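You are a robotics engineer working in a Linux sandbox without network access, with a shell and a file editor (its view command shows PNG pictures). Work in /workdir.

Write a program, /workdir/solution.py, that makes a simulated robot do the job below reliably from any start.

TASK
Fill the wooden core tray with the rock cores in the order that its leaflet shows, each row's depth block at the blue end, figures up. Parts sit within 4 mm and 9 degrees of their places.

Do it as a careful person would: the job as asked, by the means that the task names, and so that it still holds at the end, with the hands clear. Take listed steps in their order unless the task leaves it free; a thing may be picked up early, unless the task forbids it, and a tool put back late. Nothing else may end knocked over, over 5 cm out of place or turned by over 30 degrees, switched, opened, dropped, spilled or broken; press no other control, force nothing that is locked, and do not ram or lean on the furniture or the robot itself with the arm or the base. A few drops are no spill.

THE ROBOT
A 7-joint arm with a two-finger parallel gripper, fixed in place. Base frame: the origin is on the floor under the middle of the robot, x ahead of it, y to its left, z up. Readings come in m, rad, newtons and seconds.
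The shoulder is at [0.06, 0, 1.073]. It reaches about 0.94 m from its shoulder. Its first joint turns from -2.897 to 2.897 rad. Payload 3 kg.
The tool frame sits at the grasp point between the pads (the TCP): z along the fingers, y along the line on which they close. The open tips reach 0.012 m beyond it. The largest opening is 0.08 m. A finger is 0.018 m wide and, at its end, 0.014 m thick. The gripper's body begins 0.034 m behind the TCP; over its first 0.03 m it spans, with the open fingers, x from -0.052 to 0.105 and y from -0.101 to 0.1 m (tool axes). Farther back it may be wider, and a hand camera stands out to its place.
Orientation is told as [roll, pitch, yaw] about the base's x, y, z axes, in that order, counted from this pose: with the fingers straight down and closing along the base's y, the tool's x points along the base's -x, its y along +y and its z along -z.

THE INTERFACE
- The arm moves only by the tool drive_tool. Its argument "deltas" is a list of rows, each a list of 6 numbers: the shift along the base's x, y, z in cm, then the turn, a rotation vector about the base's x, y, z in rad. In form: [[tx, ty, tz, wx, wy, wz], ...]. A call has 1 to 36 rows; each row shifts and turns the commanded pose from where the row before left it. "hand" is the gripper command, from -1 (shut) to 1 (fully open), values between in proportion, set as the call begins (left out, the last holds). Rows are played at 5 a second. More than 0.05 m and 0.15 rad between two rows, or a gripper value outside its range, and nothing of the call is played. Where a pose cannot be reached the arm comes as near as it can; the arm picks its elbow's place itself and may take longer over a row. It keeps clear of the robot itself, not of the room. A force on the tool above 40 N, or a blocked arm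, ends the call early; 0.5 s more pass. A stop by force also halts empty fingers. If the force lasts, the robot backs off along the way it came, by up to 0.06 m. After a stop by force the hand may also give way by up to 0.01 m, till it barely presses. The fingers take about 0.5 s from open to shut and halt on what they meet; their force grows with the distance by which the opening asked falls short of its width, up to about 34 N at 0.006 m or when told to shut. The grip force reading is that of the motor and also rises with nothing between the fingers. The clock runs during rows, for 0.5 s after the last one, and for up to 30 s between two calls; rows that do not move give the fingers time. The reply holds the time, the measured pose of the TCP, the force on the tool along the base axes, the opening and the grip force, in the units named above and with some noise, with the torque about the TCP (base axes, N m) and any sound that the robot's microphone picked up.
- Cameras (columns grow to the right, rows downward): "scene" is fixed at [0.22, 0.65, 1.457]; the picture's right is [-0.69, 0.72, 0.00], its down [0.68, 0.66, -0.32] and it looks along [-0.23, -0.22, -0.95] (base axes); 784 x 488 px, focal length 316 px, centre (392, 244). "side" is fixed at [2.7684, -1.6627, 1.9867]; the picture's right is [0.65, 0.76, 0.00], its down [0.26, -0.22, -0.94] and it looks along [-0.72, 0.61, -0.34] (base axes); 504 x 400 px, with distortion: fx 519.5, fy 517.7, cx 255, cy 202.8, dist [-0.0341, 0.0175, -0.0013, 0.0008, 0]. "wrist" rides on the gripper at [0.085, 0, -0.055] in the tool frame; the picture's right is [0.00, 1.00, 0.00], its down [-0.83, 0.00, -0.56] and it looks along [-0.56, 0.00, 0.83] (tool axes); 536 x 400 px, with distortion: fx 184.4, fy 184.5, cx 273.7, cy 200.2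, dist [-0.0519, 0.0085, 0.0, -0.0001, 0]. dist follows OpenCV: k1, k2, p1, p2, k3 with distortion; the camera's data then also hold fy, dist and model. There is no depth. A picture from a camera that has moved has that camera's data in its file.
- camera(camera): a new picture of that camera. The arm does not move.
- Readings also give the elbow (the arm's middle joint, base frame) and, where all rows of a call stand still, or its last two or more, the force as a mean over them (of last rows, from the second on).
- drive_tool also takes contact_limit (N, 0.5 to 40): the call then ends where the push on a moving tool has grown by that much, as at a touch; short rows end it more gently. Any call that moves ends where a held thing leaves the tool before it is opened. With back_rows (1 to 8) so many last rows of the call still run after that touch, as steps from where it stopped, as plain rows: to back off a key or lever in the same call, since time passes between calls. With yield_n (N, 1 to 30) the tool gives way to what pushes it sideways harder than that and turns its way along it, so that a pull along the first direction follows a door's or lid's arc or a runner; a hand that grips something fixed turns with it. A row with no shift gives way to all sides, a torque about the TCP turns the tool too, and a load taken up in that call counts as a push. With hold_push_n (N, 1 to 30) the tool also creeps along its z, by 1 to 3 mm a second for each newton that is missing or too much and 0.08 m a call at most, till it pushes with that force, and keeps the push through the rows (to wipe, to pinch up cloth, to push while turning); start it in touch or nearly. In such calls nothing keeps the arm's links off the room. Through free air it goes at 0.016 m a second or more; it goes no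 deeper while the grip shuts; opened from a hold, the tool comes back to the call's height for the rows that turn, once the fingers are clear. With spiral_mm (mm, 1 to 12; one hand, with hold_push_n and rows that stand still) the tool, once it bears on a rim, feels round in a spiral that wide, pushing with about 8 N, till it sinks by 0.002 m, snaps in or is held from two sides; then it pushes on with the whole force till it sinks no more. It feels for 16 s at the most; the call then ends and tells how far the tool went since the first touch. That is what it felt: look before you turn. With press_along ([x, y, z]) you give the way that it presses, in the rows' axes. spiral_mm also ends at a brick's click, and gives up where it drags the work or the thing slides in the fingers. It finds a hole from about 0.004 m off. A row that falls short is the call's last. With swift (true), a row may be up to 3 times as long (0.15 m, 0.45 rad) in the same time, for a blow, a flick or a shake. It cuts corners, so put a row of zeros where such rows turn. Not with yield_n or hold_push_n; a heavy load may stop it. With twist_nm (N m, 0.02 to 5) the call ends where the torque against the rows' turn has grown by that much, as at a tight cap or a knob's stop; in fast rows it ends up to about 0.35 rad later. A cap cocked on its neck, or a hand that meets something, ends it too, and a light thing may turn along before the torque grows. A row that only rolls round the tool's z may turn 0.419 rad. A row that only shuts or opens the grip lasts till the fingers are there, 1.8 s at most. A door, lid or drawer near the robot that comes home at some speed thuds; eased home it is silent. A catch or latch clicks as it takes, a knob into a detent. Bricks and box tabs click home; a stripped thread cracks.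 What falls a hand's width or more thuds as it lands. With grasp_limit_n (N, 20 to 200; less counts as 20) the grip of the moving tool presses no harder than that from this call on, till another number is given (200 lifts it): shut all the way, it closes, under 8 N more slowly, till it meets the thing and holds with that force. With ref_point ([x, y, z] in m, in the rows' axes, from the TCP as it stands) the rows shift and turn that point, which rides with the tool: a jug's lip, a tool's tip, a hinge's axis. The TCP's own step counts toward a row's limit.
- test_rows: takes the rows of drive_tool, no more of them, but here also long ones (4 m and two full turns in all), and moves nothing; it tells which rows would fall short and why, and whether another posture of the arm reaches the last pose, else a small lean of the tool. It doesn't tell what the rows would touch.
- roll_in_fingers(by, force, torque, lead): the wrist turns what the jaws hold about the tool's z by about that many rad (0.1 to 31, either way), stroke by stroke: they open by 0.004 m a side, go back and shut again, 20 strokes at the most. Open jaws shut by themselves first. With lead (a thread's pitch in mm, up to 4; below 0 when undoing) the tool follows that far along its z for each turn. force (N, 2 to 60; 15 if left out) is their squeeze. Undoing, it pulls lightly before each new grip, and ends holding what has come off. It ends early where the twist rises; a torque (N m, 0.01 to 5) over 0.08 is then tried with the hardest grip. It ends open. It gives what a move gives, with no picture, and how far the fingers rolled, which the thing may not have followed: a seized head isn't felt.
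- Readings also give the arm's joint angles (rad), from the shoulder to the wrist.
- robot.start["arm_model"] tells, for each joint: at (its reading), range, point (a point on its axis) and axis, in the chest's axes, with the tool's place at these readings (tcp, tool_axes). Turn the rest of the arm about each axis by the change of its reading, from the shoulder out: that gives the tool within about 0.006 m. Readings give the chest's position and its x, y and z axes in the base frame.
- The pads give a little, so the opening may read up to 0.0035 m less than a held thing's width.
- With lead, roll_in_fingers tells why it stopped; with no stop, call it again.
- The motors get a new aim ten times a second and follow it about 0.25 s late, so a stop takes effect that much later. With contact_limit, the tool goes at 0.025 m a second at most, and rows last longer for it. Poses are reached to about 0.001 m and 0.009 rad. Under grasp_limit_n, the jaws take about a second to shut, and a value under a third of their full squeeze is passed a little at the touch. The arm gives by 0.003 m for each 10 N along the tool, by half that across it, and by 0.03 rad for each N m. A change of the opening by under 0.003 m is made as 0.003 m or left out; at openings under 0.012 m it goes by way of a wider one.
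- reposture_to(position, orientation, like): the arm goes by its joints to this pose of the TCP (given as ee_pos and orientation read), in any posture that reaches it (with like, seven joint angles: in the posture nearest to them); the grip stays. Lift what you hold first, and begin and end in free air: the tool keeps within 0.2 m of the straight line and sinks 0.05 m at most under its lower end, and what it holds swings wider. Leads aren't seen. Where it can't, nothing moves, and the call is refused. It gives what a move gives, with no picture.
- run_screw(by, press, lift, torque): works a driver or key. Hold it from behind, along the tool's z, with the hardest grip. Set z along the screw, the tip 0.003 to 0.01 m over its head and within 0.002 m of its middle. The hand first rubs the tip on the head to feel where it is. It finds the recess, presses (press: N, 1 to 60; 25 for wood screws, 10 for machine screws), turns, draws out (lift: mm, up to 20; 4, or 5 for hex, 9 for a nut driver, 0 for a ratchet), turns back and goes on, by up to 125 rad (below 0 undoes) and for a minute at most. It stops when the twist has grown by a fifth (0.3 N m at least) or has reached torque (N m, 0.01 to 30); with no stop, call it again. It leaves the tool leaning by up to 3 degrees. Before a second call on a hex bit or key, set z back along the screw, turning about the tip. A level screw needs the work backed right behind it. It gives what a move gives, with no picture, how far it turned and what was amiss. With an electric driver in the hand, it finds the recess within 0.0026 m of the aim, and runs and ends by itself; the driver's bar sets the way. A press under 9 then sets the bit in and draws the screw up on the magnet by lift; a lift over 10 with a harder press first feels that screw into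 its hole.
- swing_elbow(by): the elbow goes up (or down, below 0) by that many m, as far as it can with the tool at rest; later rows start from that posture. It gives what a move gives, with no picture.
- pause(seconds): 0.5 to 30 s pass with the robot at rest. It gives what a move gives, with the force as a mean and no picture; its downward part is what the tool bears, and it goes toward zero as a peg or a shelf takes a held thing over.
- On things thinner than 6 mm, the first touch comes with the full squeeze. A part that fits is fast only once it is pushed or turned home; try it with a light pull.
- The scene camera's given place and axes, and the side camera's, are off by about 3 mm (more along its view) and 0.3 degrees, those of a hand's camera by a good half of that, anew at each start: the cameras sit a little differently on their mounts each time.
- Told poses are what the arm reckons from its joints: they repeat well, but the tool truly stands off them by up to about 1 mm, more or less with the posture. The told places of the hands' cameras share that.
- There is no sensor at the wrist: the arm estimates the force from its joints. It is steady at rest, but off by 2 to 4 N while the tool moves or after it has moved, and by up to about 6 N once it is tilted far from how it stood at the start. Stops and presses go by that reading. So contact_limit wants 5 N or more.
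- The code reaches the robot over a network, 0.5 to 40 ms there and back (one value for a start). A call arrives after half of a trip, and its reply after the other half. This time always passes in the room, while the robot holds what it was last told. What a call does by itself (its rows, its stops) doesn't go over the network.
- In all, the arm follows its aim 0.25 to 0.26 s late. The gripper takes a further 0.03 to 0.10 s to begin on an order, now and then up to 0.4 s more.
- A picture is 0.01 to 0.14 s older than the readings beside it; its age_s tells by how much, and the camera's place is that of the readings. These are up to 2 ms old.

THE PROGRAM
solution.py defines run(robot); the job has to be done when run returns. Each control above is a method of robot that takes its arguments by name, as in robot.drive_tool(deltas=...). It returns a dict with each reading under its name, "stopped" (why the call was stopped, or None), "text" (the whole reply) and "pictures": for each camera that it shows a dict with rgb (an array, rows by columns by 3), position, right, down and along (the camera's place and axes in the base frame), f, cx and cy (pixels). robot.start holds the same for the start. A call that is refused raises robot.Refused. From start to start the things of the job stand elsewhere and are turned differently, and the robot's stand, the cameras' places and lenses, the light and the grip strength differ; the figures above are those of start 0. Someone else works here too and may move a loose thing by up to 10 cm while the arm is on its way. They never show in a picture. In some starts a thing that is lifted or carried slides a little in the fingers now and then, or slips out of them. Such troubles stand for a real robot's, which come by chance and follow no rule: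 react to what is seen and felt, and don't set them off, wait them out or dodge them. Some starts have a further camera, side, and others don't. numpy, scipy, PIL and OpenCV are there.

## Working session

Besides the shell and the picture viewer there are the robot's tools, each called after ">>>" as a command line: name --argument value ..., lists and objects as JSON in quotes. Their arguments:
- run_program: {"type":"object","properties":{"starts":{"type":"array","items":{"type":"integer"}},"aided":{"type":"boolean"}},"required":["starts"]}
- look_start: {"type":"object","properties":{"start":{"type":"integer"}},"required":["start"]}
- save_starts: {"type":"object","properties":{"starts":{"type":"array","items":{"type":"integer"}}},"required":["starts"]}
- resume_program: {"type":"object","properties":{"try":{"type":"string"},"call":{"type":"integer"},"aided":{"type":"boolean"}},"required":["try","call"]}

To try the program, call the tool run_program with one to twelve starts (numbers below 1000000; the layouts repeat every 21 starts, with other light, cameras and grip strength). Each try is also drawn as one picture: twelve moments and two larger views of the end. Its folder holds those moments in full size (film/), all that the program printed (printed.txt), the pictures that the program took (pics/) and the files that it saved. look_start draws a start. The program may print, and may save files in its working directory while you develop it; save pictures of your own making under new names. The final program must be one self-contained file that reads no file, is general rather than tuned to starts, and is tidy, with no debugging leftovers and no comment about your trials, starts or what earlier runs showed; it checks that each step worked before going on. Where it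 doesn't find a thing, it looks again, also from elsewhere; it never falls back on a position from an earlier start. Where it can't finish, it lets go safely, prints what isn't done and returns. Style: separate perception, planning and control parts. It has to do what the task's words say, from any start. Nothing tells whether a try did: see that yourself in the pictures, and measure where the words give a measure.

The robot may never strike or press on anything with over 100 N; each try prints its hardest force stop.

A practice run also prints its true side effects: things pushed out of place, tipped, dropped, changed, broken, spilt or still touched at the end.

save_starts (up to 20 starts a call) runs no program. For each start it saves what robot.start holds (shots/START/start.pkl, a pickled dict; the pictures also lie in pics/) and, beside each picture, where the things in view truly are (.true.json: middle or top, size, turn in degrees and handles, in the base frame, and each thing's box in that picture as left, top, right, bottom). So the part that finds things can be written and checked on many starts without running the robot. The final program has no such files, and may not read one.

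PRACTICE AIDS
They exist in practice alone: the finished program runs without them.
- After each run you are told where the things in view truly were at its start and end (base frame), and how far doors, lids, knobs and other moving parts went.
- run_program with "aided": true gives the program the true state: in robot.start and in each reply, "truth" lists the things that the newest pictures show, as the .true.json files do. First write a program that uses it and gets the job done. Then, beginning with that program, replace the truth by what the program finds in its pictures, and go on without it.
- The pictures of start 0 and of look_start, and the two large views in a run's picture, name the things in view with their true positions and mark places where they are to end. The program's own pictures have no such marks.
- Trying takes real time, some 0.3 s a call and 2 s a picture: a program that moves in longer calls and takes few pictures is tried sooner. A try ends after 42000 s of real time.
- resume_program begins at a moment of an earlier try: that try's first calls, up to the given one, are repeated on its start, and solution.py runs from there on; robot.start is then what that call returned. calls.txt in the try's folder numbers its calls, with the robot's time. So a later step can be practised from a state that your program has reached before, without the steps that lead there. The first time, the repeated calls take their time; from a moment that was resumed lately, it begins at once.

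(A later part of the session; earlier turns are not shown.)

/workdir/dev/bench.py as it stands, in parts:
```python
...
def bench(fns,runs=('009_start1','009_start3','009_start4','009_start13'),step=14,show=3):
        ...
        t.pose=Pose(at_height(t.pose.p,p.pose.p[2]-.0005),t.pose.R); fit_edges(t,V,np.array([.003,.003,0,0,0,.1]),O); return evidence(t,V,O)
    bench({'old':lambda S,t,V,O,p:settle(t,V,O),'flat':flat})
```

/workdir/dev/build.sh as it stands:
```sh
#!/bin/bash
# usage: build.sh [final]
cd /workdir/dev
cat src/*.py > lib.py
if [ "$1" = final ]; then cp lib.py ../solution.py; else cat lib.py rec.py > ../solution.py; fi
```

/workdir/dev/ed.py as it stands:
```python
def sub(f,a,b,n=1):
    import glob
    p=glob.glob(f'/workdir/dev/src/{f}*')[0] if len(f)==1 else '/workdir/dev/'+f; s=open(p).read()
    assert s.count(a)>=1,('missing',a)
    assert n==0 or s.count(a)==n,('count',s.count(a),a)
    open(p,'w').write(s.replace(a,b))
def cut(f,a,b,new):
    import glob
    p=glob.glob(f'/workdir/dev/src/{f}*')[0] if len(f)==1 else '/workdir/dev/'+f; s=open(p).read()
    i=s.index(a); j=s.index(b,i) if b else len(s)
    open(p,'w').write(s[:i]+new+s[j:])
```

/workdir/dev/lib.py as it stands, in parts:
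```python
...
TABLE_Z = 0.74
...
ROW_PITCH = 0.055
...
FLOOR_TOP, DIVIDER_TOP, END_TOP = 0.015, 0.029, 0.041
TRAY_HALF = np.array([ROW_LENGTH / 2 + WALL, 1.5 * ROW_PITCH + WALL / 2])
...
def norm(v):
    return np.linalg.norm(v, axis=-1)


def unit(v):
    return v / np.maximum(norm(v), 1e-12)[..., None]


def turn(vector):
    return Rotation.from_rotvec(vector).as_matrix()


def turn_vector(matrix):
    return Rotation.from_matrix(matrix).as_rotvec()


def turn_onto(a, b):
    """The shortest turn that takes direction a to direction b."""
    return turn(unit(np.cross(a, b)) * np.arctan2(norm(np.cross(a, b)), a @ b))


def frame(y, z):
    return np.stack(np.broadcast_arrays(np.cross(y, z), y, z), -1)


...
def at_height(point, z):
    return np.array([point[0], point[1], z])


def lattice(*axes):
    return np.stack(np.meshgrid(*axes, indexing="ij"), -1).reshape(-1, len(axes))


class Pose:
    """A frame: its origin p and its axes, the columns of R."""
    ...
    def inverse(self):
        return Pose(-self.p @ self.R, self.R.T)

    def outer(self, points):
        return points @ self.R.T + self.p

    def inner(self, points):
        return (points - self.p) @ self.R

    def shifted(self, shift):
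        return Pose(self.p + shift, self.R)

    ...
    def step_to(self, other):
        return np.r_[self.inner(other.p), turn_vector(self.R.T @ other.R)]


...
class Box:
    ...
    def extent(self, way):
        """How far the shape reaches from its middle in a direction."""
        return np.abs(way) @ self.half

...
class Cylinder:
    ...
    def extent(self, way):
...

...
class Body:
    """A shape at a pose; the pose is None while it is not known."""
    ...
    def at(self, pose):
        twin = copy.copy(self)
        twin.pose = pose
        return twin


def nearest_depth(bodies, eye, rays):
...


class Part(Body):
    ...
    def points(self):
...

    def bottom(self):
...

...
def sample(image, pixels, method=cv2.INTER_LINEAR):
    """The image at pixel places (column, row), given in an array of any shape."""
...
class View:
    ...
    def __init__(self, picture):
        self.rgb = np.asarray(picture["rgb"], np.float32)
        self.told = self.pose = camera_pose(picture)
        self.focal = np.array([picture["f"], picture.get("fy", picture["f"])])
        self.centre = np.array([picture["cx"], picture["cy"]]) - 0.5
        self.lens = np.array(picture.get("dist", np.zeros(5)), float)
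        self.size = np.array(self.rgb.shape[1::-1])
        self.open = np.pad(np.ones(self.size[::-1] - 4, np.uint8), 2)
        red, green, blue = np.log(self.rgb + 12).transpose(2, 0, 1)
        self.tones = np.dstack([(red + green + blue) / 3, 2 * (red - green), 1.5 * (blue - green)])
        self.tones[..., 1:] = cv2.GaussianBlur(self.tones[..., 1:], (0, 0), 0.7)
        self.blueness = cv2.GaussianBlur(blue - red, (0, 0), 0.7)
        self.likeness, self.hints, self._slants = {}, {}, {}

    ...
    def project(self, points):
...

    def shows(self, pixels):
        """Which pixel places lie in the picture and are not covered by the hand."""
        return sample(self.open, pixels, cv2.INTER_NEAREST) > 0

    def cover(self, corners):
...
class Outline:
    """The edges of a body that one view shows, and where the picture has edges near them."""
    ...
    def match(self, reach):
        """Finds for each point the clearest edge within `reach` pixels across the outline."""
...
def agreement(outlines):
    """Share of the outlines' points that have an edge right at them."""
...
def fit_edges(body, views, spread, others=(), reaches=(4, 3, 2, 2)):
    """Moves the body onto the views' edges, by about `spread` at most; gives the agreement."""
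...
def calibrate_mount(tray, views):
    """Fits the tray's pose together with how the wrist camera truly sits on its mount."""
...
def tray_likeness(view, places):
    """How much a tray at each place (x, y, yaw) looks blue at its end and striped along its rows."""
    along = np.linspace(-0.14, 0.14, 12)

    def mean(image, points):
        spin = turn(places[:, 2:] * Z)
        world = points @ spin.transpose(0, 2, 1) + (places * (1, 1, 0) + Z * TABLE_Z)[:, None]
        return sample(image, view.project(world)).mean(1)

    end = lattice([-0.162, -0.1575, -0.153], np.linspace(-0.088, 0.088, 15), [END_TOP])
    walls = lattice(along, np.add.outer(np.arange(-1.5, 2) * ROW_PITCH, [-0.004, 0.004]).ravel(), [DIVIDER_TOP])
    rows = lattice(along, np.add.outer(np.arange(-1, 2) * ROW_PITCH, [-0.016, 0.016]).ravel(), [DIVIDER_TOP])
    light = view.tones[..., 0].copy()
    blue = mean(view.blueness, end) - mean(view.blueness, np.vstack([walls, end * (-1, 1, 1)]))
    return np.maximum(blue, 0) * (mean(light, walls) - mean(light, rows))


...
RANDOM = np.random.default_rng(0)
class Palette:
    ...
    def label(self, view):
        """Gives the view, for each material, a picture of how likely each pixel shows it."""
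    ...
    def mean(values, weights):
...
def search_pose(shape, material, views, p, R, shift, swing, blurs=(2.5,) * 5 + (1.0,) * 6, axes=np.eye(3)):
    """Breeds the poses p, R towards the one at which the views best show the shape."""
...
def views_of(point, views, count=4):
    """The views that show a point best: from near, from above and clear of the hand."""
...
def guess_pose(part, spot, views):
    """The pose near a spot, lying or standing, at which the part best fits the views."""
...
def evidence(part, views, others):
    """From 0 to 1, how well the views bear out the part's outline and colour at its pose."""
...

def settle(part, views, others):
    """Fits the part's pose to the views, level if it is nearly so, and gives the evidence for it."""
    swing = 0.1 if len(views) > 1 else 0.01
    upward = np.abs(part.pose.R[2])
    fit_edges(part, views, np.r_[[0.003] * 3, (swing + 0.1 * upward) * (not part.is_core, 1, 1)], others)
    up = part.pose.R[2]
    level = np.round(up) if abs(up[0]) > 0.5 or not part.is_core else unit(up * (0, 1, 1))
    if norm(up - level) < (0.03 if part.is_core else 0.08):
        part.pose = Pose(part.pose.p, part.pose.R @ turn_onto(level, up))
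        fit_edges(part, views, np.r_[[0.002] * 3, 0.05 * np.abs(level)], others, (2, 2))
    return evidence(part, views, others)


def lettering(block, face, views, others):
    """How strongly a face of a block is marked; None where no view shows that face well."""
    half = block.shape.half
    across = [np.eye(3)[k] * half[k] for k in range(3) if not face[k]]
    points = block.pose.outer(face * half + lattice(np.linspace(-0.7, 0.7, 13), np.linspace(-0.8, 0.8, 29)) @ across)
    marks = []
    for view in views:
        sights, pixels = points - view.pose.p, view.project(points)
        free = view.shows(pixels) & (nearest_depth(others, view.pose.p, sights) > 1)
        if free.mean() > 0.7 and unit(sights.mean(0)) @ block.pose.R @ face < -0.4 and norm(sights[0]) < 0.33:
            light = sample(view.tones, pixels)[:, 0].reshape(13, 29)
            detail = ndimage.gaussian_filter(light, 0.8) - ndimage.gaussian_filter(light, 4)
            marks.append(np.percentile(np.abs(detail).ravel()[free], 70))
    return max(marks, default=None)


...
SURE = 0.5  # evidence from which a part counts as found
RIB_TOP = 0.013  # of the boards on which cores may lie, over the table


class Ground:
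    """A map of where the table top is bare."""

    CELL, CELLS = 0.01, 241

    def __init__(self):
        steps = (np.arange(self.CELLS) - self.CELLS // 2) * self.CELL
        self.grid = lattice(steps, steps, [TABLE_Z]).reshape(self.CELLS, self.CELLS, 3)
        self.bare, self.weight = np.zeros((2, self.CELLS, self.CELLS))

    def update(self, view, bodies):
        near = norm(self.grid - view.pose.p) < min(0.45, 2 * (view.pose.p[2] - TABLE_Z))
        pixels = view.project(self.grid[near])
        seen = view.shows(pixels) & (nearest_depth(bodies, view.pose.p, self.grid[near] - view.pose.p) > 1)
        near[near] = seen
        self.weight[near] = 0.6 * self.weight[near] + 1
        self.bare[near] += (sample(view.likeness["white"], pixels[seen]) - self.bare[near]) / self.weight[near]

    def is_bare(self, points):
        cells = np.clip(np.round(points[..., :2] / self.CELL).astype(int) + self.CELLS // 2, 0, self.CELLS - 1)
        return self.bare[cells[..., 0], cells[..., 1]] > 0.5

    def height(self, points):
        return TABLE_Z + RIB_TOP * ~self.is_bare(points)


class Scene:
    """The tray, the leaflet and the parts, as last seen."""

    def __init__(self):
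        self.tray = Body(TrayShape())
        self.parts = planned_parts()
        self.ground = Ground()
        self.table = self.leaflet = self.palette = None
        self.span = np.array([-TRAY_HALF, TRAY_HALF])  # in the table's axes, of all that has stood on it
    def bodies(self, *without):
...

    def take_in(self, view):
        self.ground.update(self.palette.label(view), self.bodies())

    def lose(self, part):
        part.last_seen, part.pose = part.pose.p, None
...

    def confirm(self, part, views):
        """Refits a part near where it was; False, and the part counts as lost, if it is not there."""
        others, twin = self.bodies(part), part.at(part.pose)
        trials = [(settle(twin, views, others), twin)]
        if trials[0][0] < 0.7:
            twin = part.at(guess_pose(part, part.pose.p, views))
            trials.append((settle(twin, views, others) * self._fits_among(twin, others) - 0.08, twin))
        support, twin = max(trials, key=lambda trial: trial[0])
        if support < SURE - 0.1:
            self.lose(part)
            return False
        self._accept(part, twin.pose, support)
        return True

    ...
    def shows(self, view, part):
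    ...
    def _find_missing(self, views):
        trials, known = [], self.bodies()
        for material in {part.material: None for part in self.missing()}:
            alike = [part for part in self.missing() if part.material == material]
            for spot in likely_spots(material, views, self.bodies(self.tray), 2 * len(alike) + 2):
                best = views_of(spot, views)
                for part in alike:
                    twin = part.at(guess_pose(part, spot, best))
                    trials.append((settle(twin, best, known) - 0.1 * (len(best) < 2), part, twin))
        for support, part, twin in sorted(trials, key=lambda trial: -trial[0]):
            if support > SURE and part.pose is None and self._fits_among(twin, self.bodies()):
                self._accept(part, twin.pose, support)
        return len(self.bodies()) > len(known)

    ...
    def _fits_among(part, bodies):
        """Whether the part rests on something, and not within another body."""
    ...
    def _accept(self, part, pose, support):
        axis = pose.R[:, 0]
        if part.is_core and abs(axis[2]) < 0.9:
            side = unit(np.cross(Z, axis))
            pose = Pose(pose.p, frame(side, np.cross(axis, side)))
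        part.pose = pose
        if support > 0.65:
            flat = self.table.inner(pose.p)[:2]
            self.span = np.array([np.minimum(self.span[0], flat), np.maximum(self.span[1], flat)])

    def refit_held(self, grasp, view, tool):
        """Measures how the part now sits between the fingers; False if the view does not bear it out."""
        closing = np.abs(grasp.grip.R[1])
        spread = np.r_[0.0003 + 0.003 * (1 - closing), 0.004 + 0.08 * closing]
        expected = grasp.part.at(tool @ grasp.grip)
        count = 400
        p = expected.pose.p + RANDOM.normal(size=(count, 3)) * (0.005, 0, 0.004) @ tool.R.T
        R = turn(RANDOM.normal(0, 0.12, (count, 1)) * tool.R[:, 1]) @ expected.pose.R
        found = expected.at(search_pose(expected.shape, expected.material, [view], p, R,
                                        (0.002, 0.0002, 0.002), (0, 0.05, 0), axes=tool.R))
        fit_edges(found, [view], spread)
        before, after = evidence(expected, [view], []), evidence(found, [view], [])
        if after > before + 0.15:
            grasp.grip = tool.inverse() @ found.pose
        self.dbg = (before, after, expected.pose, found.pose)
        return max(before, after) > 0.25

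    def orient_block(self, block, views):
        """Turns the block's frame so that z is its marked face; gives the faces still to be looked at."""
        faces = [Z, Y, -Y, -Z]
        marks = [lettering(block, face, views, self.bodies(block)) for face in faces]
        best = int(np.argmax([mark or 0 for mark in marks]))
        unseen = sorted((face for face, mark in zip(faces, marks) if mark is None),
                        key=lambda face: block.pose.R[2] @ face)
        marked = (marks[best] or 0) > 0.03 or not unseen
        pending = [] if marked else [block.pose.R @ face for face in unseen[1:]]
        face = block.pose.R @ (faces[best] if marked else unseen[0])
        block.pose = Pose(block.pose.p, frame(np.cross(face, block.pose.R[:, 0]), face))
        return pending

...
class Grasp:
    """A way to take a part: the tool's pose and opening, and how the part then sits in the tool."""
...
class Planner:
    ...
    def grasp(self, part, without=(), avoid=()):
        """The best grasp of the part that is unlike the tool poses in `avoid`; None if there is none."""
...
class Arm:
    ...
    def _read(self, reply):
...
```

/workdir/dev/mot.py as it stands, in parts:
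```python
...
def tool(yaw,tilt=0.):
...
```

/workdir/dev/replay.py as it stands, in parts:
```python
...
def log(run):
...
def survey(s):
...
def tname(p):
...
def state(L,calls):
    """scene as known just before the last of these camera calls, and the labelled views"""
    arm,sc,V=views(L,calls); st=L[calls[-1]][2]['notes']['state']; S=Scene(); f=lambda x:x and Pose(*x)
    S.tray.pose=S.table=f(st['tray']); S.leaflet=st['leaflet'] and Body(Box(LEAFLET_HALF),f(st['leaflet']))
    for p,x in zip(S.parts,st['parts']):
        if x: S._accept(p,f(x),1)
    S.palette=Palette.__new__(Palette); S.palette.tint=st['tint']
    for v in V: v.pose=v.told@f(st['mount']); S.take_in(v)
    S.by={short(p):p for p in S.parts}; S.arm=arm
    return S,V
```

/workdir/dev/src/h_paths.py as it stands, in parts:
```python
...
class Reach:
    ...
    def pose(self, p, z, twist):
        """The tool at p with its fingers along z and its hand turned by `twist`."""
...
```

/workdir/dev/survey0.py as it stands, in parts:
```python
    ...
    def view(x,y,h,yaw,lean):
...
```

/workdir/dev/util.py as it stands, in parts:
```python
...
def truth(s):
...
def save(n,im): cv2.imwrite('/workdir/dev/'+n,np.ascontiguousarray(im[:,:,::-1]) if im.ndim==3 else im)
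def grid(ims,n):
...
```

```bash
cd /workdir/dev && cat > b2.py <<'E'
from bench import *
def sigma(v):
    g=np.log(v.rgb+12).mean(2)
    a=np.hypot(*[cv2.Sobel(g,-1,k,1-k,scale=.125) for k in (0,1)])
    h=cv2.GaussianBlur(g,(0,0),1.5); b=np.hypot(*[cv2.Sobel(h,-1,k,1-k,scale=.125) for k in (0,1)])
    m=(b>np.percentile(b[v.open>0],95))&(a>=.95*cv2.dilate(a,np.ones((3,3))))&(v.open>0)
    r=np.median(a[m]/b[m]); return 1.5/np.sqrt(r*r-1)
def variant(v,target,lin):
    key=(target,lin); c=v.__dict__.setdefault('cache',{})
    if key not in c:
        w=copy.copy(v); rgb=v.rgb
        if target: rgb=np.maximum(rgb+float(max(sigma(v)**2-target**2,0))*(rgb-cv2.GaussianBlur(rgb,(0,0),1.0)),0)
        red,green,blue=np.log(rgb+12).transpose(2,0,1)
        light=(red+green+blue)/3
        if lin: light=((rgb.mean(2)+12)/100)**lin/lin
        w.tones=np.dstack([light,2*(red-green),1.5*(blue-green)]); w.tones[...,1:]=cv2.GaussianBlur(w.tones[...,1:],(0,0),.7); c[key]=w
    return c[key]
def flat(S,t,V,O,p):
    t.pose=Pose(at_height(t.pose.p,p.pose.p[2]-.0005),t.pose.R); fit_edges(t,V,np.array([.003,.003,0,0,0,.1]),O); return evidence(t,V,O)
F={}
for tg,lin in ((0,0),(.7,0),(0,.5),(.7,.5),(.7,1)):
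    F['flat %.1f %.1f'%(tg,lin)]=lambda S,t,V,O,p,a=(tg,lin):flat(S,t,[variant(V[0],*a)],O,p)
    F['free %.1f %.1f'%(tg,lin)]=lambda S,t,V,O,p,a=(tg,lin):settle(t,[variant(V[0],*a)],O)
bench(F,step=40,show=0)
E
time python b2.py
```

```text
freeblock flat 0.0 0.0 45 mean [ 0.1  0.  -0.5] rms [0.85 0.61 0.5  0.85] max [4.4 1.2 0.5 2.7] ev [0.   0.71 0.88] []
freeblock flat 0.0 0.5 45 mean [ 0.2  0.  -0.5] rms [0.87 0.59 0.5  1.51] max [3.7 1.1 0.5 7.8] ev [0.1  0.72 0.89] []
freeblock flat 0.7 0.0 45 mean [ 0.2  0.  -0.5] rms [0.93 0.61 0.5  1.44] max [4.4 1.2 0.5 7.8] ev [0.   0.68 0.88] []
freeblock flat 0.7 0.5 45 mean [ 0.1  0.  -0.5] rms [0.84 0.59 0.5  1.68] max [3.3 1.1 0.5 7.8] ev [0.18 0.73 0.91] []
freeblock flat 0.7 1.0 45 mean [ 0.1  0.  -0.5] rms [0.83 0.58 0.5  1.62] max [3.3 1.1 0.5 7.8] ev [0.24 0.74 0.92] []
freeblock free 0.0 0.0 45 mean [0.2 0.1 0. ] rms [1.13 0.81 1.7  1.57] max [4.3 1.9 4.3 9. ] ev [0.   0.72 0.88] []
freeblock free 0.0 0.5 45 mean [ 0.2  0.1 -0.1] rms [1.02 0.75 1.57 1.76] max [3.3 1.7 4.4 9.1] ev [0.18 0.73 0.89] []
freeblock free 0.7 0.0 45 mean [0.2 0.1 0. ] rms [1.13 0.8  1.65 1.56] max [4.3 1.9 3.7 9. ] ev [0.   0.73 0.88] []
freeblock free 0.7 0.5 45 mean [ 0.2  0.1 -0.1] rms [1.02 0.75 1.54 1.79] max [3.3 1.8 3.9 9.1] ev [0.18 0.75 0.9 ] []
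freeblock free 0.7 1.0 45 mean [ 0.2  0.1 -0.3] rms [1.01 0.7  1.45 1.83] max [3.5 1.6 4.1 9.8] ev [0.23 0.76 0.91] []
freecore flat 0.0 0.0 202 mean [-0.2 -0.2 -0.5] rms [0.67 0.6  0.5  0.64] max [1.9 3.5 0.5 2.6] ev [0.41 0.59 0.87] []
freecore flat 0.0 0.5 202 mean [-0.3 -0.2 -0.5] rms [0.67 0.59 0.5  0.6 ] max [1.9 3.5 0.5 2.3] ev [0.35 0.62 0.87] []
freecore flat 0.7 0.0 202 mean [-0.2 -0.2 -0.5] rms [0.67 0.6  0.5  0.67] max [1.9 3.5 0.5 2.6] ev [0.42 0.6  0.87] []
freecore flat 0.7 0.5 202 mean [-0.3 -0.2 -0.5] rms [0.67 0.59 0.5  0.61] max [1.9 3.5 0.5 2.3] ev [0.38 0.62 0.88] []
freecore flat 0.7 1.0 202 mean [-0.3 -0.2 -0.5] rms [0.68 0.54 0.5  0.6 ] max [1.9 1.6 0.5 2.6] ev [0.55 0.63 0.87] []
freecore free 0.0 0.0 202 mean [-0.2 -0.2 -0.1] rms [0.99 0.87 1.31 0.64] max [3.3 3.6 4.  2.8] ev [0.47 0.64 0.88] []
freecore free 0.0 0.5 202 mean [-0.2 -0.3 -0. ] rms [0.92 0.83 1.15 0.56] max [2.8 3.7 3.4 2.3] ev [0.45 0.64 0.87] []
freecore free 0.7 0.0 202 mean [-0.2 -0.3 -0. ] rms [0.98 0.88 1.29 0.66] max [3.3 3.6 4.  2.7] ev [0.44 0.65 0.87] []
freecore free 0.7 0.5 202 mean [-0.2 -0.3 -0. ] rms [0.92 0.84 1.15 0.61] max [2.8 3.7 3.4 2.4] ev [0.45 0.65 0.88] []
freecore free 0.7 1.0 202 mean [-0.2 -0.3  0. ] rms [0.88 0.83 1.04 0.59] max [2.4 3.8 2.9 2.6] ev [0.44 0.65 0.87] []
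trayblock flat 0.0 0.0 97 mean [ 0.2 -0.1 -0.5] rms [0.7  0.75 0.5  1.53] max [1.7 1.8 0.5 6.5] ev [0.43 0.56 0.84] []
trayblock flat 0.0 0.5 97 mean [ 0.2 -0.1 -0.5] rms [0.7  0.71 0.5  1.49] max [1.7 1.8 0.5 6.7] ev [0.35 0.59 0.82] []
trayblock flat 0.7 0.0 97 mean [ 0.2 -0.1 -0.5] rms [0.7  0.7  0.5  1.45] max [1.6 1.8 0.5 6.8] ev [0.48 0.61 0.85] []
trayblock flat 0.7 0.5 97 mean [ 0.2 -0.1 -0.5] rms [0.71 0.72 0.5  1.55] max [1.7 1.8 0.5 7.1] ev [0.41 0.63 0.84] []
trayblock flat 0.7 1.0 97 mean [ 0.2 -0.1 -0.5] rms [0.74 0.7  0.5  1.57] max [2.4 1.8 0.5 7.5] ev [0.49 0.63 0.86] []
trayblock free 0.0 0.0 97 mean [0.3 0.  1.7] rms [1.18 1.32 2.41 1.47] max [2.9 5.8 6.1 7.1] ev [0.5  0.66 0.89] []
trayblock free 0.0 0.5 97 mean [0.3 0.  1.5] rms [1.09 1.29 2.23 1.27] max [2.8 4.5 5.6 3.9] ev [0.5  0.65 0.87] []
trayblock free 0.7 0.0 97 mean [0.3 0.  1.6] rms [1.21 1.3  2.37 1.43] max [2.9 5.6 6.1 7. ] ev [0.54 0.71 0.89] []
trayblock free 0.7 0.5 97 mean [0.4 0.1 1.5] rms [1.11 1.26 2.26 1.35] max [2.6 4.2 5.6 4.4] ev [0.54 0.69 0.88] []
trayblock free 0.7 1.0 97 mean [0.3 0.  1.3] rms [1.02 1.18 1.98 1.26] max [2.6 4.3 6.3 4.3] ev [0.54 0.67 0.88] []
traycore flat 0.0 0.0 304 mean [-0.1 -0.1 -0.5] rms [0.82 0.72 0.5  0.92] max [3.9 3.8 0.5 4.2] ev [0.38 0.59 0.82] []
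traycore flat 0.0 0.5 304 mean [-0.1 -0.  -0.5] rms [0.81 0.75 0.5  0.86] max [3.9 3.8 0.5 4.3] ev [0.4  0.61 0.82] []
traycore flat 0.7 0.0 304 mean [-0.1 -0.1 -0.5] rms [0.84 0.73 0.5  0.91] max [3.9 3.8 0.5 4. ] ev [0.41 0.6  0.82] []
traycore flat 0.7 0.5 304 mean [-0.1 -0.1 -0.5] rms [0.81 0.75 0.5  0.87] max [3.9 3.8 0.5 4.3] ev [0.42 0.61 0.83] []
traycore flat 0.7 1.0 304 mean [-0.1 -0.  -0.5] rms [0.76 0.75 0.5  0.98] max [3.8 3.1 0.5 5.9] ev [0.44 0.63 0.84] []
traycore free 0.0 0.0 304 mean [-0.  -0.1  2.6] rms [1.84 1.62 3.16 0.62] max [5.3 5.6 9.4 4.5] ev [0.52 0.71 0.92] []
traycore free 0.0 0.5 304 mean [-0.  -0.1  2.4] rms [1.74 1.57 3.01 0.69] max [5.2 6.1 9.3 5.7] ev [0.57 0.7  0.92] []
traycore free 0.7 0.0 304 mean [-0.  -0.1  2.7] rms [1.86 1.62 3.22 0.61] max [5.4 5.6 9.4 4.8] ev [0.55 0.71 0.92] []
traycore free 0.7 0.5 304 mean [-0.  -0.1  2.4] rms [1.74 1.57 3.04 0.78] max [5.2 5.9 9.3 5.9] ev [0.59 0.71 0.93] []
traycore free 0.7 1.0 304 mean [-0.  -0.1  2.3] rms [1.67 1.57 2.97 0.77] max [5.1 6.5 9.  5.7] ev [0.5  0.7  0.92] []
real	1m59.101s
user	1m58.293s
sys	0m0.888s
```

```bash
cd /workdir/dev && python - <<'E'
from ed import *
cut('g','class Ground:','class Scene:','''class Ground:
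    """A map of where the table top is bare and where boards lie on it."""

    CELL, CELLS = 0.01, 241

    def __init__(self):
        steps = (np.arange(self.CELLS) - self.CELLS // 2) * self.CELL
        self.grid = lattice(steps, steps, [TABLE_Z]).reshape(self.CELLS, self.CELLS, 3)
        self.votes = np.zeros((self.CELLS, self.CELLS), np.float32)
        self.bare = self.votes > 0

    def update(self, view, bodies):
        near = norm(self.grid - view.pose.p) < min(0.45, 2 * (view.pose.p[2] - TABLE_Z))
        pixels = view.project(self.grid[near])
        seen = view.shows(pixels) & (nearest_depth(bodies, view.pose.p, self.grid[near] - view.pose.p) > 1)
        near[near] = seen
        vote = sample(view.likeness["white"] - view.likeness["wood"], pixels[seen])
        self.votes[near] += 0.4 * np.abs(vote) * (np.sign(vote) - self.votes[near])
        self.bare = self.votes + 0.5 * cv2.GaussianBlur(self.votes, (0, 0), 1.5) > 0.02

    def is_bare(self, points):
        cells = np.clip(np.round(points[..., :2] / self.CELL).astype(int) + self.CELLS // 2, 0, self.CELLS - 1)
        return self.bare[cells[..., 0], cells[..., 1]]

    def height(self, points):
        return TABLE_Z + RIB_TOP * ~self.is_bare(points)


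''')
E
./build.sh; cat > t7.py <<'E'
from replay import *
ims=[]
for s in (1,3,4,13):
    L=log(f'009_start{s}'); calls=[i for i,(n,kw,d) in enumerate(L[:29]) if n=='camera' and 'wrist' in d['pictures']]
    S,V=state(L,calls)
    g=S.table.outer(lattice(np.arange(-.75,.75,.0025),np.arange(.5,-.4,-.0025),[0]).reshape(600,360,3).transpose(1,0,2))
    im=np.zeros((360,600,3)); w=np.zeros((360,600))
    for v in V:
        px=v.project(g); k=v.shows(px)/norm(g-v.pose.p)**2*(-unit(g-v.pose.p)[...,2])**3; m=k>w; im[m]=sample(v.rgb,px)[m]; w[m]=k[m]
    im[~S.ground.is_bare(g)]+=(60,0,60); ims.append(np.clip(im,0,255).astype(np.uint8))
util.save('o.png',util.grid(ims,2))
E
python t7.py
```

```text
(no output)
```

View /workdir/dev/o.png

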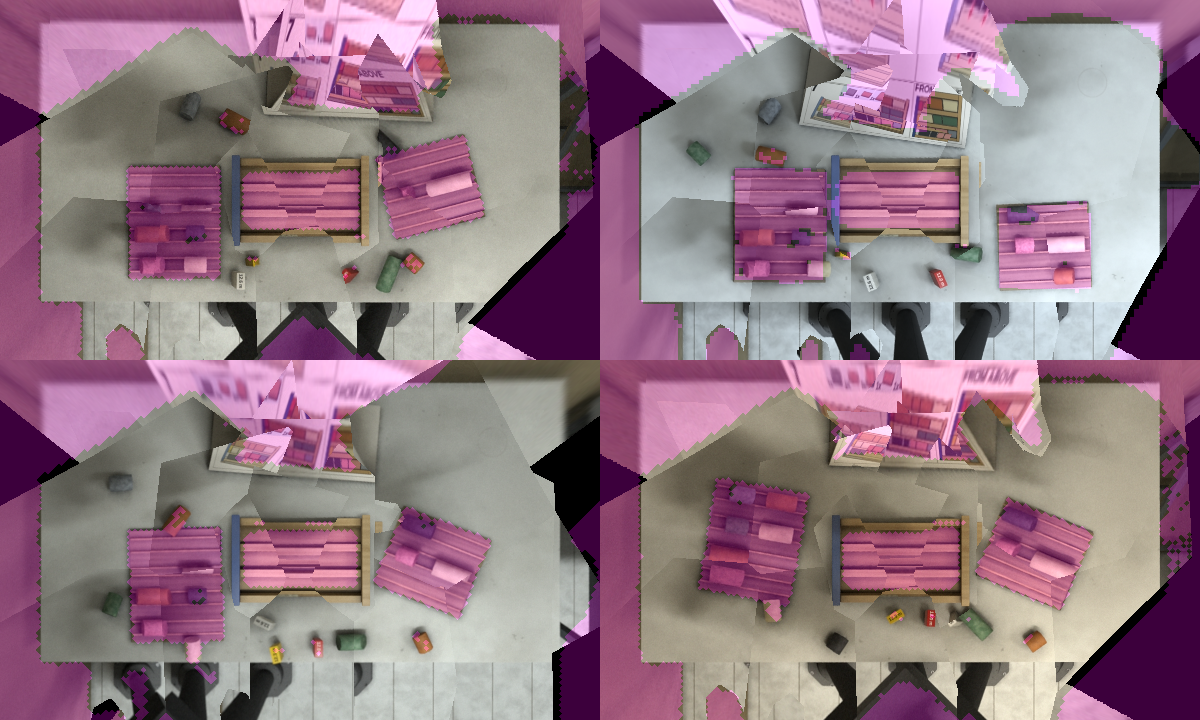

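```bash
cd /workdir/dev && python - <<'E'
from ed import *
# --- views: linear light for locating edges
sub('c','''        self.tones = np.dstack([(red + green + blue) / 3, 2 * (red - green), 1.5 * (blue - green)])
        self.tones[..., 1:] = cv2.GaussianBlur(self.tones[..., 1:], (0, 0), 0.7)
''','''        self.light = (red + green + blue) / 3
        hues = cv2.GaussianBlur(np.dstack([2 * (red - green), 1.5 * (blue - green)]), (0, 0), 0.7)
        self.tones = np.dstack([1.7 * np.exp(0.8 * (self.light - np.median(self.light))), hues])
''')
sub('e','''    light = view.tones[..., 0].copy()
''','')
sub('e','(mean(light, walls) - mean(light, rows))','(mean(view.light, walls) - mean(view.light, rows))')
sub('f','sample(view.tones, pixels)[:, 0].reshape','sample(view.light, pixels).reshape')
cut('f','def settle(','def lettering(','''def settle(part, views, others, floor_under):
    """Fits the part's pose to the views and gives the evidence for it.

    A part that is nearly level is set level, on the floor that `floor_under` names for it."""
    swing = 0.1 if len(views) > 1 else 0.01
    upward = np.abs(part.pose.R[2])
    fit_edges(part, views, np.r_[[0.003] * 3, (swing + 0.1 * upward) * (not part.is_core, 1, 1)], others)
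    support, up = evidence(part, views, others), part.pose.R[2]
    level = np.round(up) if abs(up[0]) > 0.5 or not part.is_core else unit(up * (0, 1, 1))
    if norm(up - level) * part.shape.half.max() > 0.002:
        return support
    part.pose = Pose(part.pose.p, part.pose.R @ turn_onto(level, up))
    sight = np.mean([unit(part.pose.p - view.pose.p) for view in views], 0)
    part.pose = part.pose.shifted(sight * (floor_under(part) - part.bottom()) / min(sight[2], -0.5))
    part.pose = part.pose.shifted(Z * (floor_under(part) - part.bottom()))
    fit_edges(part, views, np.r_[[0.002] * 3, 0.05 * np.abs(level)], others, (2, 2), level=True)
    return max(support, evidence(part, views, others))


''')
E
grep -n "fit_edges(" src/*.py | cut -c1-170
```

```text
src/d_edges.py:65:def fit_edges(body, views, spread, others=(), reaches=(4, 3, 2, 2)):
src/f_parts.py:143:    fit_edges(part, views, np.r_[[0.003] * 3, (swing + 0.1 * upward) * (not part.is_core, 1, 1)], others)
src/f_parts.py:152:    fit_edges(part, views, np.r_[[0.002] * 3, 0.05 * np.abs(level)], others, (2, 2), level=True)
src/f_parts.py:180:    return leaflet if fit_edges(leaflet, views, np.array([0.005] * 3 + [0.02] * 3), [tray]) > 0.65 else None
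src/g_scene.py:76:        after = fit_edges(twin, [view], np.array([0.003, 0.003, 0, 0, 0, 0.02]), others, (6, 4, 3, 3))
src/g_scene.py:90:        fit = fit_edges(twin, views, np.array([0.005, 0.005, 0.0003, 0, 0, 0.03]), self.bodies(self.tray))
src/g_scene.py:168:        fit_edges(found, [view], spread)
```

```bash
cd /workdir/dev && python - <<'E'
from ed import *
cut('f','def settle(','def lettering(','''def settle(part, views, others, floor_under):
    """Fits the part's pose to the views and gives the evidence for it.

    A part that is nearly level is set level, on the floor that `floor_under` names for it."""
    axis = part.pose.R[:, 0]
    if part.is_core and abs(axis[2]) < 0.9:
        side = unit(np.cross(Z, axis))
        part.pose = Pose(part.pose.p, frame(side, np.cross(axis, side)))
    swing = ((0.1 if len(views) > 1 else 0.01) + 0.1 * np.abs(part.pose.R[2])) * (not part.is_core, 1, 1)
    fit_edges(part, views, np.r_[[0.003] * 3, swing], others)
    support, up = evidence(part, views, others), part.pose.R[2]
    level = np.round(up)
    if norm(up - level) * part.shape.half.max() > 0.002 or support < 0.2:
        return support
    part.pose = Pose(part.pose.p, part.pose.R @ turn_onto(level, up))
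    sight = np.mean([unit(part.pose.p - view.pose.p) for view in views], 0)
    part.pose = part.pose.shifted(sight / sight[2] * (floor_under(part) - part.bottom()))
    fit_edges(part, views, np.r_[0.002 * (1 - np.abs(level)), 0.05 * np.abs(level)], others, (3, 2, 2))
    return max(support, evidence(part, views, others))


''')
sub('g','RIB_TOP = 0.013  # of the boards on which cores may lie, over the table','BOARD_TOP, RIB_TOP = 0.008, 0.013  # of the boards on which cores may lie, over the table')
sub('g','''    def take_in(self, view):
        self.ground.update(self.palette.label(view), self.bodies())

''','')
cut('g','    def confirm(','    def shows(','''    def floor_under(self, part):
        """The height of the floor that a level part lies on; its own if it is near none."""
        x, y, bottom = self.tray.pose.inner(at_height(part.pose.p, part.bottom()))
        if abs(x) < TRAY_HALF[0] and abs(y) < TRAY_HALF[1]:
            off_row = abs(y - ROW_PITCH * round(y / ROW_PITCH))
            in_row = off_row + part.shape.extent(self.tray.pose.R[:, 1] @ part.pose.R) < ROW_PITCH / 2
            floors, within = ([FLOOR_TOP], 0.01) if in_row else ([DIVIDER_TOP], 0.004)
        else:
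            around = part.points() + 0.012 * unit(part.points() - part.pose.p)
            bare = self.ground.is_bare(around).mean()
            floors, within = [0] * int(bare > 0.2) + [BOARD_TOP] * int(bare < 0.8), 0.008 if bare > 0.8 else 0.003
        floor = min(floors, key=lambda height: abs(height - bottom))
        return self.tray.pose.p[2] + (floor if abs(floor - bottom) < within else bottom)

    def confirm(self, part, views):
        """Refits a part near where it was; False, and the part counts as lost, if it is not there."""
        others, twin = self.bodies(part), part.at(part.pose)
        trials = [(settle(twin, views, others, self.floor_under), twin)]
        if trials[0][0] < 0.7:
            twin = part.at(guess_pose(part, part.pose.p, views))
            support = settle(twin, views, others, self.floor_under)
            trials.append((support * self._fits_among(twin, others) - 0.08, twin))
        support, twin = max(trials, key=lambda trial: trial[0])
        if support < SURE - 0.1:
            self.lose(part)
            return False
        self._accept(part, twin.pose, support)
        return True

    def review(self, views):
        """Checks every part that the views show well, and searches them for the missing ones."""
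        for part in self.parts:
            if part.pose is not None:
                good = [view for view in views_of(part.pose.p, views) if self.shows(view, part)]
                if good:
                    self.confirm(part, good)
        for _ in range(3):
            if not views or not self._find_missing(views):
                break
        for view in views:
            self.ground.update(view, self.bodies())

''')
sub('g','settle(twin, best, known) - 0.1','settle(twin, best, known, self.floor_under) - 0.1')
sub('g','''        axis = pose.R[:, 0]
        if part.is_core and abs(axis[2]) < 0.9:
            side = unit(np.cross(Z, axis))
            pose = Pose(pose.p, frame(side, np.cross(axis, side)))
''','')
cut('g','    def refit_held(','    def orient_block(','''    def refit_held(self, grasp, view, tool):
        """Measures how the part now sits between the fingers; False if the view does not bear it out.

        One view tells a slide along the fingers well, but a small turn or shift across them poorly."""
        closing, count = np.abs(grasp.grip.R[1]), 400
        expected = grasp.part.at(tool @ grasp.grip)
        trials = [(evidence(expected, [view], []), expected.pose)]
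        for swing, doubt in ((0, 0.05), (0.12, 0.27)):
            p = expected.pose.p + RANDOM.normal(size=(count, 3)) * (0.003, 0, 0.006) @ tool.R.T
            R = turn(RANDOM.normal(0, swing, (count, 1)) * tool.R[:, 1]) @ expected.pose.R
            found = expected.at(search_pose(expected.shape, expected.material, [view], p, R,
                                            (0.002, 0.0002, 0.002), (0, 0.4 * swing, 0), axes=tool.R))
            fit_edges(found, [view], np.r_[0.0003 + 0.003 * (1 - closing), swing * (0.03 + closing)])
            trials.append((evidence(found, [view], []) - doubt, found.pose))
        support, pose = max(trials, key=lambda trial: trial[0])
        grip = tool.inverse() @ pose
        shift, down = grip.p - grasp.grip.p, -grasp.tool.R[2]
        unexplained = shift[0] - np.clip(shift[0], *sorted((0, shift[2] * down[0] / down[2])))
        grip.p -= (0.75 * unexplained * (abs(unexplained) < 0.003), grip.p[1], 0)
        grasp.grip = grip
        return support > 0.25

''')
sub('replay.py','S.take_in(v)','S.ground.update(S.palette.label(v),S.bodies())')
sub('bench.py',"bench({'old':lambda S,t,V,O,p:settle(t,V,O),'flat':flat})","bench({'new':lambda S,t,V,O,p:settle(t,V,O,S.floor_under)},step=40)")
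E
./build.sh; python bench.py
cat > b3.py <<'E'
from replay import *
import sys
E=[]
for run in sys.argv[1:]:
    L=log(run)
    for c,(n,kw,d) in enumerate(L):
        h=d.get('notes',{}).get('held')
        if not h: continue
        S,V=state(L,[c]); v=V[0]; p=S.by[h['part']]; g=Grasp.__new__(Grasp); g.part=p; g.grip=v.tool.inverse()@Pose(*h['exp'])
        k=max(i for i in range(c) if L[i][1].get('hand')==-1); S.arm._read(L[k][2]); g.tool=S.arm.tool
        t=np.array(v.truth[tname(p)]['centre']); R=Pose(*h['exp']).R
        e0=(h['exp'][0]-t)@R*1000; ok=S.refit_held(g,v,v.tool); q=v.tool@g.grip; e1=(q.p-t)@R*1000; E.append([*e0,*e1,np.degrees(norm(turn_vector(q.R.T@R)))])
        if abs(e1[0])>1.6 or abs(e1[2])>2 or not ok or E[-1][-1]>1: print(run,c,h['part'],ok,np.round(E[-1],1))
E=np.array(E); print(len(E),E.mean(0).round(2),E.std(0).round(2))
E
python b3.py 009_start{1,3,4,13}
```

```text
freeblock new 45 mean [ 0.1 -0.  -0.8] rms [0.95 0.58 0.85 1.84] max [3.7 1.2 1.8 9.6] ev [0.17 0.75 0.9 ] [(1, 218, 2, 3.7), (3, 47, 1, 3.2), (13, 30, 0, 1.5)]
freecore new 202 mean [-0.4 -0.2 -0.7] rms [0.76 0.53 0.78 0.58] max [2.1 1.2 0.9 2.1] ev [0.55 0.65 0.89] [(13, 445, 9, -2.1), (13, 107, 5, -2.0), (13, 83, 6, -1.8)]
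trayblock new 97 mean [ 0.1 -0.2 -0.6] rms [0.76 0.71 0.7  1.61] max [1.7 1.6 1.  8.9] ev [0.5  0.67 0.88] [(4, 317, 0, 1.7), (1, 45, 0, 1.6), (3, 323, 1, -1.6)]
traycore new 304 mean [-0.2 -0.  -0.7] rms [0.77 0.78 0.77 0.92] max [4.1 5.5 1.  6.5] ev [0.55 0.7  0.93] [(1, 305, 5, -4.1), (4, 564, 12, 2.4), (4, 562, 12, 2.0)]
009_start1 38 yell True [-2.3 -0.1 14.1 -1.7 -0.1  0.2  0. ]
009_start3 123 sand65 True [-1.2 -0.7  2.7 -1.5 -0.7 -1.9  2.1]
009_start4 78 whit True [ 1.9 -0.2  1.9  1.9  0.4  1.9  0. ]
009_start4 102 whit True [ 2.7 -0.3  1.9  2.7 -0.   1.9  0. ]
009_start4 108 whit True [ 2.2 -0.   1.5  2.2  0.3  1.5  0. ]
009_start4 155 whit True [2.  0.  1.7 2.  0.6 1.7 0. ]
009_start4 235 sand95 True [-2.9  0.2  7.3 -2.   0.2 -0.9  2.4]
009_start4 345 lime72 True [0.9 0.1 1.9 1.2 0.1 2.  0. ]
009_start13 405 sand40 True [-1.6  0.4  1.  -1.7  0.4 -1.6  0. ]
009_start13 555 basa40 True [-1.4  0.3 -2.  -1.6  0.3 -1.5  0. ]
75 [-0.19 -0.07  0.8  -0.14 -0.04 -0.1   0.06] [0.96 0.4  2.58 0.92 0.41 1.   0.36]
```

```bash
cd /workdir/dev && cat > t8.py <<'E'
from replay import *
for s in (4,19,0,2,13):
    arm,sc,V,tray,B=survey(s); V=V[:5]; g=tray.pose; o=[]
    for d in ((0,0),(.015,0),(0,.015),(0,.055),(.04,0)):
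        for v in V: v.pose=v.told
        t=Body(tray.shape,g@Pose((*d,0))); m,f=calibrate_mount(t,V); o.append('%.2f %s'%(f,np.round(g.inner(t.pose.p)*1000,1)))
    print(s,*o,sep=' | ')
for s in (1,3,4,13):
    L=log(f'009_start{s}'); o=[]
    for c,(n,kw,d) in enumerate(L):
        if c>28 and n=='camera' and 'state' in d.get('notes',{}):
            S,V=state(L,[c]); v=V[0]; h=d['notes'].get('held')
            if norm(S.tray.pose.p-v.pose.p)>.27: continue
            if h: v.cover(S.by[h['part']].at(Pose(*h['exp'])).points())
            t=S.tray.at(S.tray.pose); O=S.bodies(S.tray); a=Outline(v,t,O).match(3); b=agreement([a]); f=fit_edges(t,[v],np.array([.003,.003,0,0,0,.02]),O,(6,4,3,3)); st=S.tray.pose.step_to(t.pose)
            o.append([bool(h),len(a.points),b,f,st[0]*1e3,st[1]*1e3,st[5]*150])
    o=np.array(o)
    for k in (0,1): print(s,k,(o[:,0]==k).sum(),*np.round(np.percentile(o[o[:,0]==k,1:],[0,10,50,90,100],axis=0).T,2))
E
python t8.py 2>&1 | sed 's/  */ /g'
```

```text
4 | 0.87 [ 0.2 -0.1 -0.3] | 0.76 [15.6 -0. -0.5] | 0.67 [ 0.1 15.3 -0.4] | 0.66 [-0.1 54.7 -0.2] | 0.56 [38.1 -0.4 -0.2]
19 | 0.79 [-0.1 -0. -0. ] | 0.61 [13.9 -0.2 -0.3] | 0.59 [-0.1 15.3 0.1] | 0.61 [-0.1 54.8 0.2] | 0.60 [39.1 -0.3 -0.2]
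0 | 0.93 [ 0.1 -0.1 0.1] | 0.75 [15.4 -0. 0. ] | 0.69 [ 0.1 15.2 0.3] | 0.71 [ 0.1 54.8 0.3] | 0.57 [39. -0.3 0.2]
2 | 0.95 [ 0. -0.1 0.1] | 0.76 [15.3 -0.1 0.1] | 0.73 [-0.2 15.1 0.1] | 0.80 [-0. 54.9 0.3] | 0.60 [39.8 -0.1 0.2]
13 | 0.95 [ 0.1 -0. 0.1] | 0.80 [15.8 -0.1 0.2] | 0.74 [ 0. 15.2 0. ] | 0.73 [ 0. 54.8 0.4] | 0.62 [39.3 -0.6 0.1]
1 0 57 [ 0. 43.6 159. 290.6 337. ] [0. 0.56 0.89 0.98 1. ] [0. 0.87 0.98 1. 1. ] [-1.23 -1.12 -0.43 0.14 0.67] [-0.87 -0.58 -0. 0.5 0.93] [-0.65 -0.31 -0.13 0.11 0.8 ]
1 1 16 [110. 110. 147. 203. 218.] [0.78 0.83 0.96 0.99 1. ] [0.96 0.97 0.99 1. 1. ] [-0.95 -0.71 -0.02 0.76 0.86] [-0.28 -0.13 0.36 0.67 0.78] [-0.11 -0.03 0.04 0.13 0.21]
3 0 27 [ 22. 58. 168. 254.4 273. ] [0.38 0.48 0.93 0.97 1. ] [0.85 0.89 0.99 1. 1. ] [-1.36 -0.89 -0.46 0.2 0.3 ] [-1.54 -0.94 -0.35 0.02 0.33] [-0.31 -0.04 0.23 0.39 1.18]
3 1 15 [ 92. 104.4 161. 195.6 228. ] [0.77 0.9 0.99 1. 1. ] [0.93 0.97 1. 1. 1. ] [-0.92 -0.83 -0.44 0.05 0.21] [-0.49 -0.42 -0.24 0.13 0.25] [-0.04 0.12 0.24 0.3 0.36]
4 0 63 [ 25. 103.8 167. 243. 273. ] [0.37 0.54 0.76 0.92 1. ] [0.65 0.81 0.92 0.98 1. ] [-1.98 -1.28 -0.64 0.92 4.82] [-1.06 -0.67 -0.24 0.08 0.32] [-0.92 -0.49 -0.16 0.19 1.08]
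4 1 29 [107. 127.4 152. 190.4 225. ] [0.6 0.65 0.84 0.97 0.99] [0.84 0.92 0.96 0.99 1. ] [-2.02 -1.71 -0.52 0.6 2.67] [-0.86 -0.77 -0.46 -0.1 0.04] [-0.83 -0.7 -0.38 0.04 0.09]
13 0 77 [ 0. 67. 158. 273.2 372. ] [0. 0.56 0.81 0.98 1. ] [0. 0.87 0.96 1. 1. ] [-1.7 -0.95 -0.35 0.31 1.34] [-1.11 -0.82 -0.23 0.44 0.89] [-0.88 -0.2 0.04 0.96 1.56]
13 1 15 [111. 112.8 152. 211. 215. ] [0.69 0.77 0.96 0.99 1. ] [0.92 0.93 0.98 1. 1. ] [-2.35 -1.37 -0.21 0.74 0.95] [-0.29 -0.23 -0.07 0.04 0.07] [-0.16 -0.12 0.1 0.22 0.29]
```

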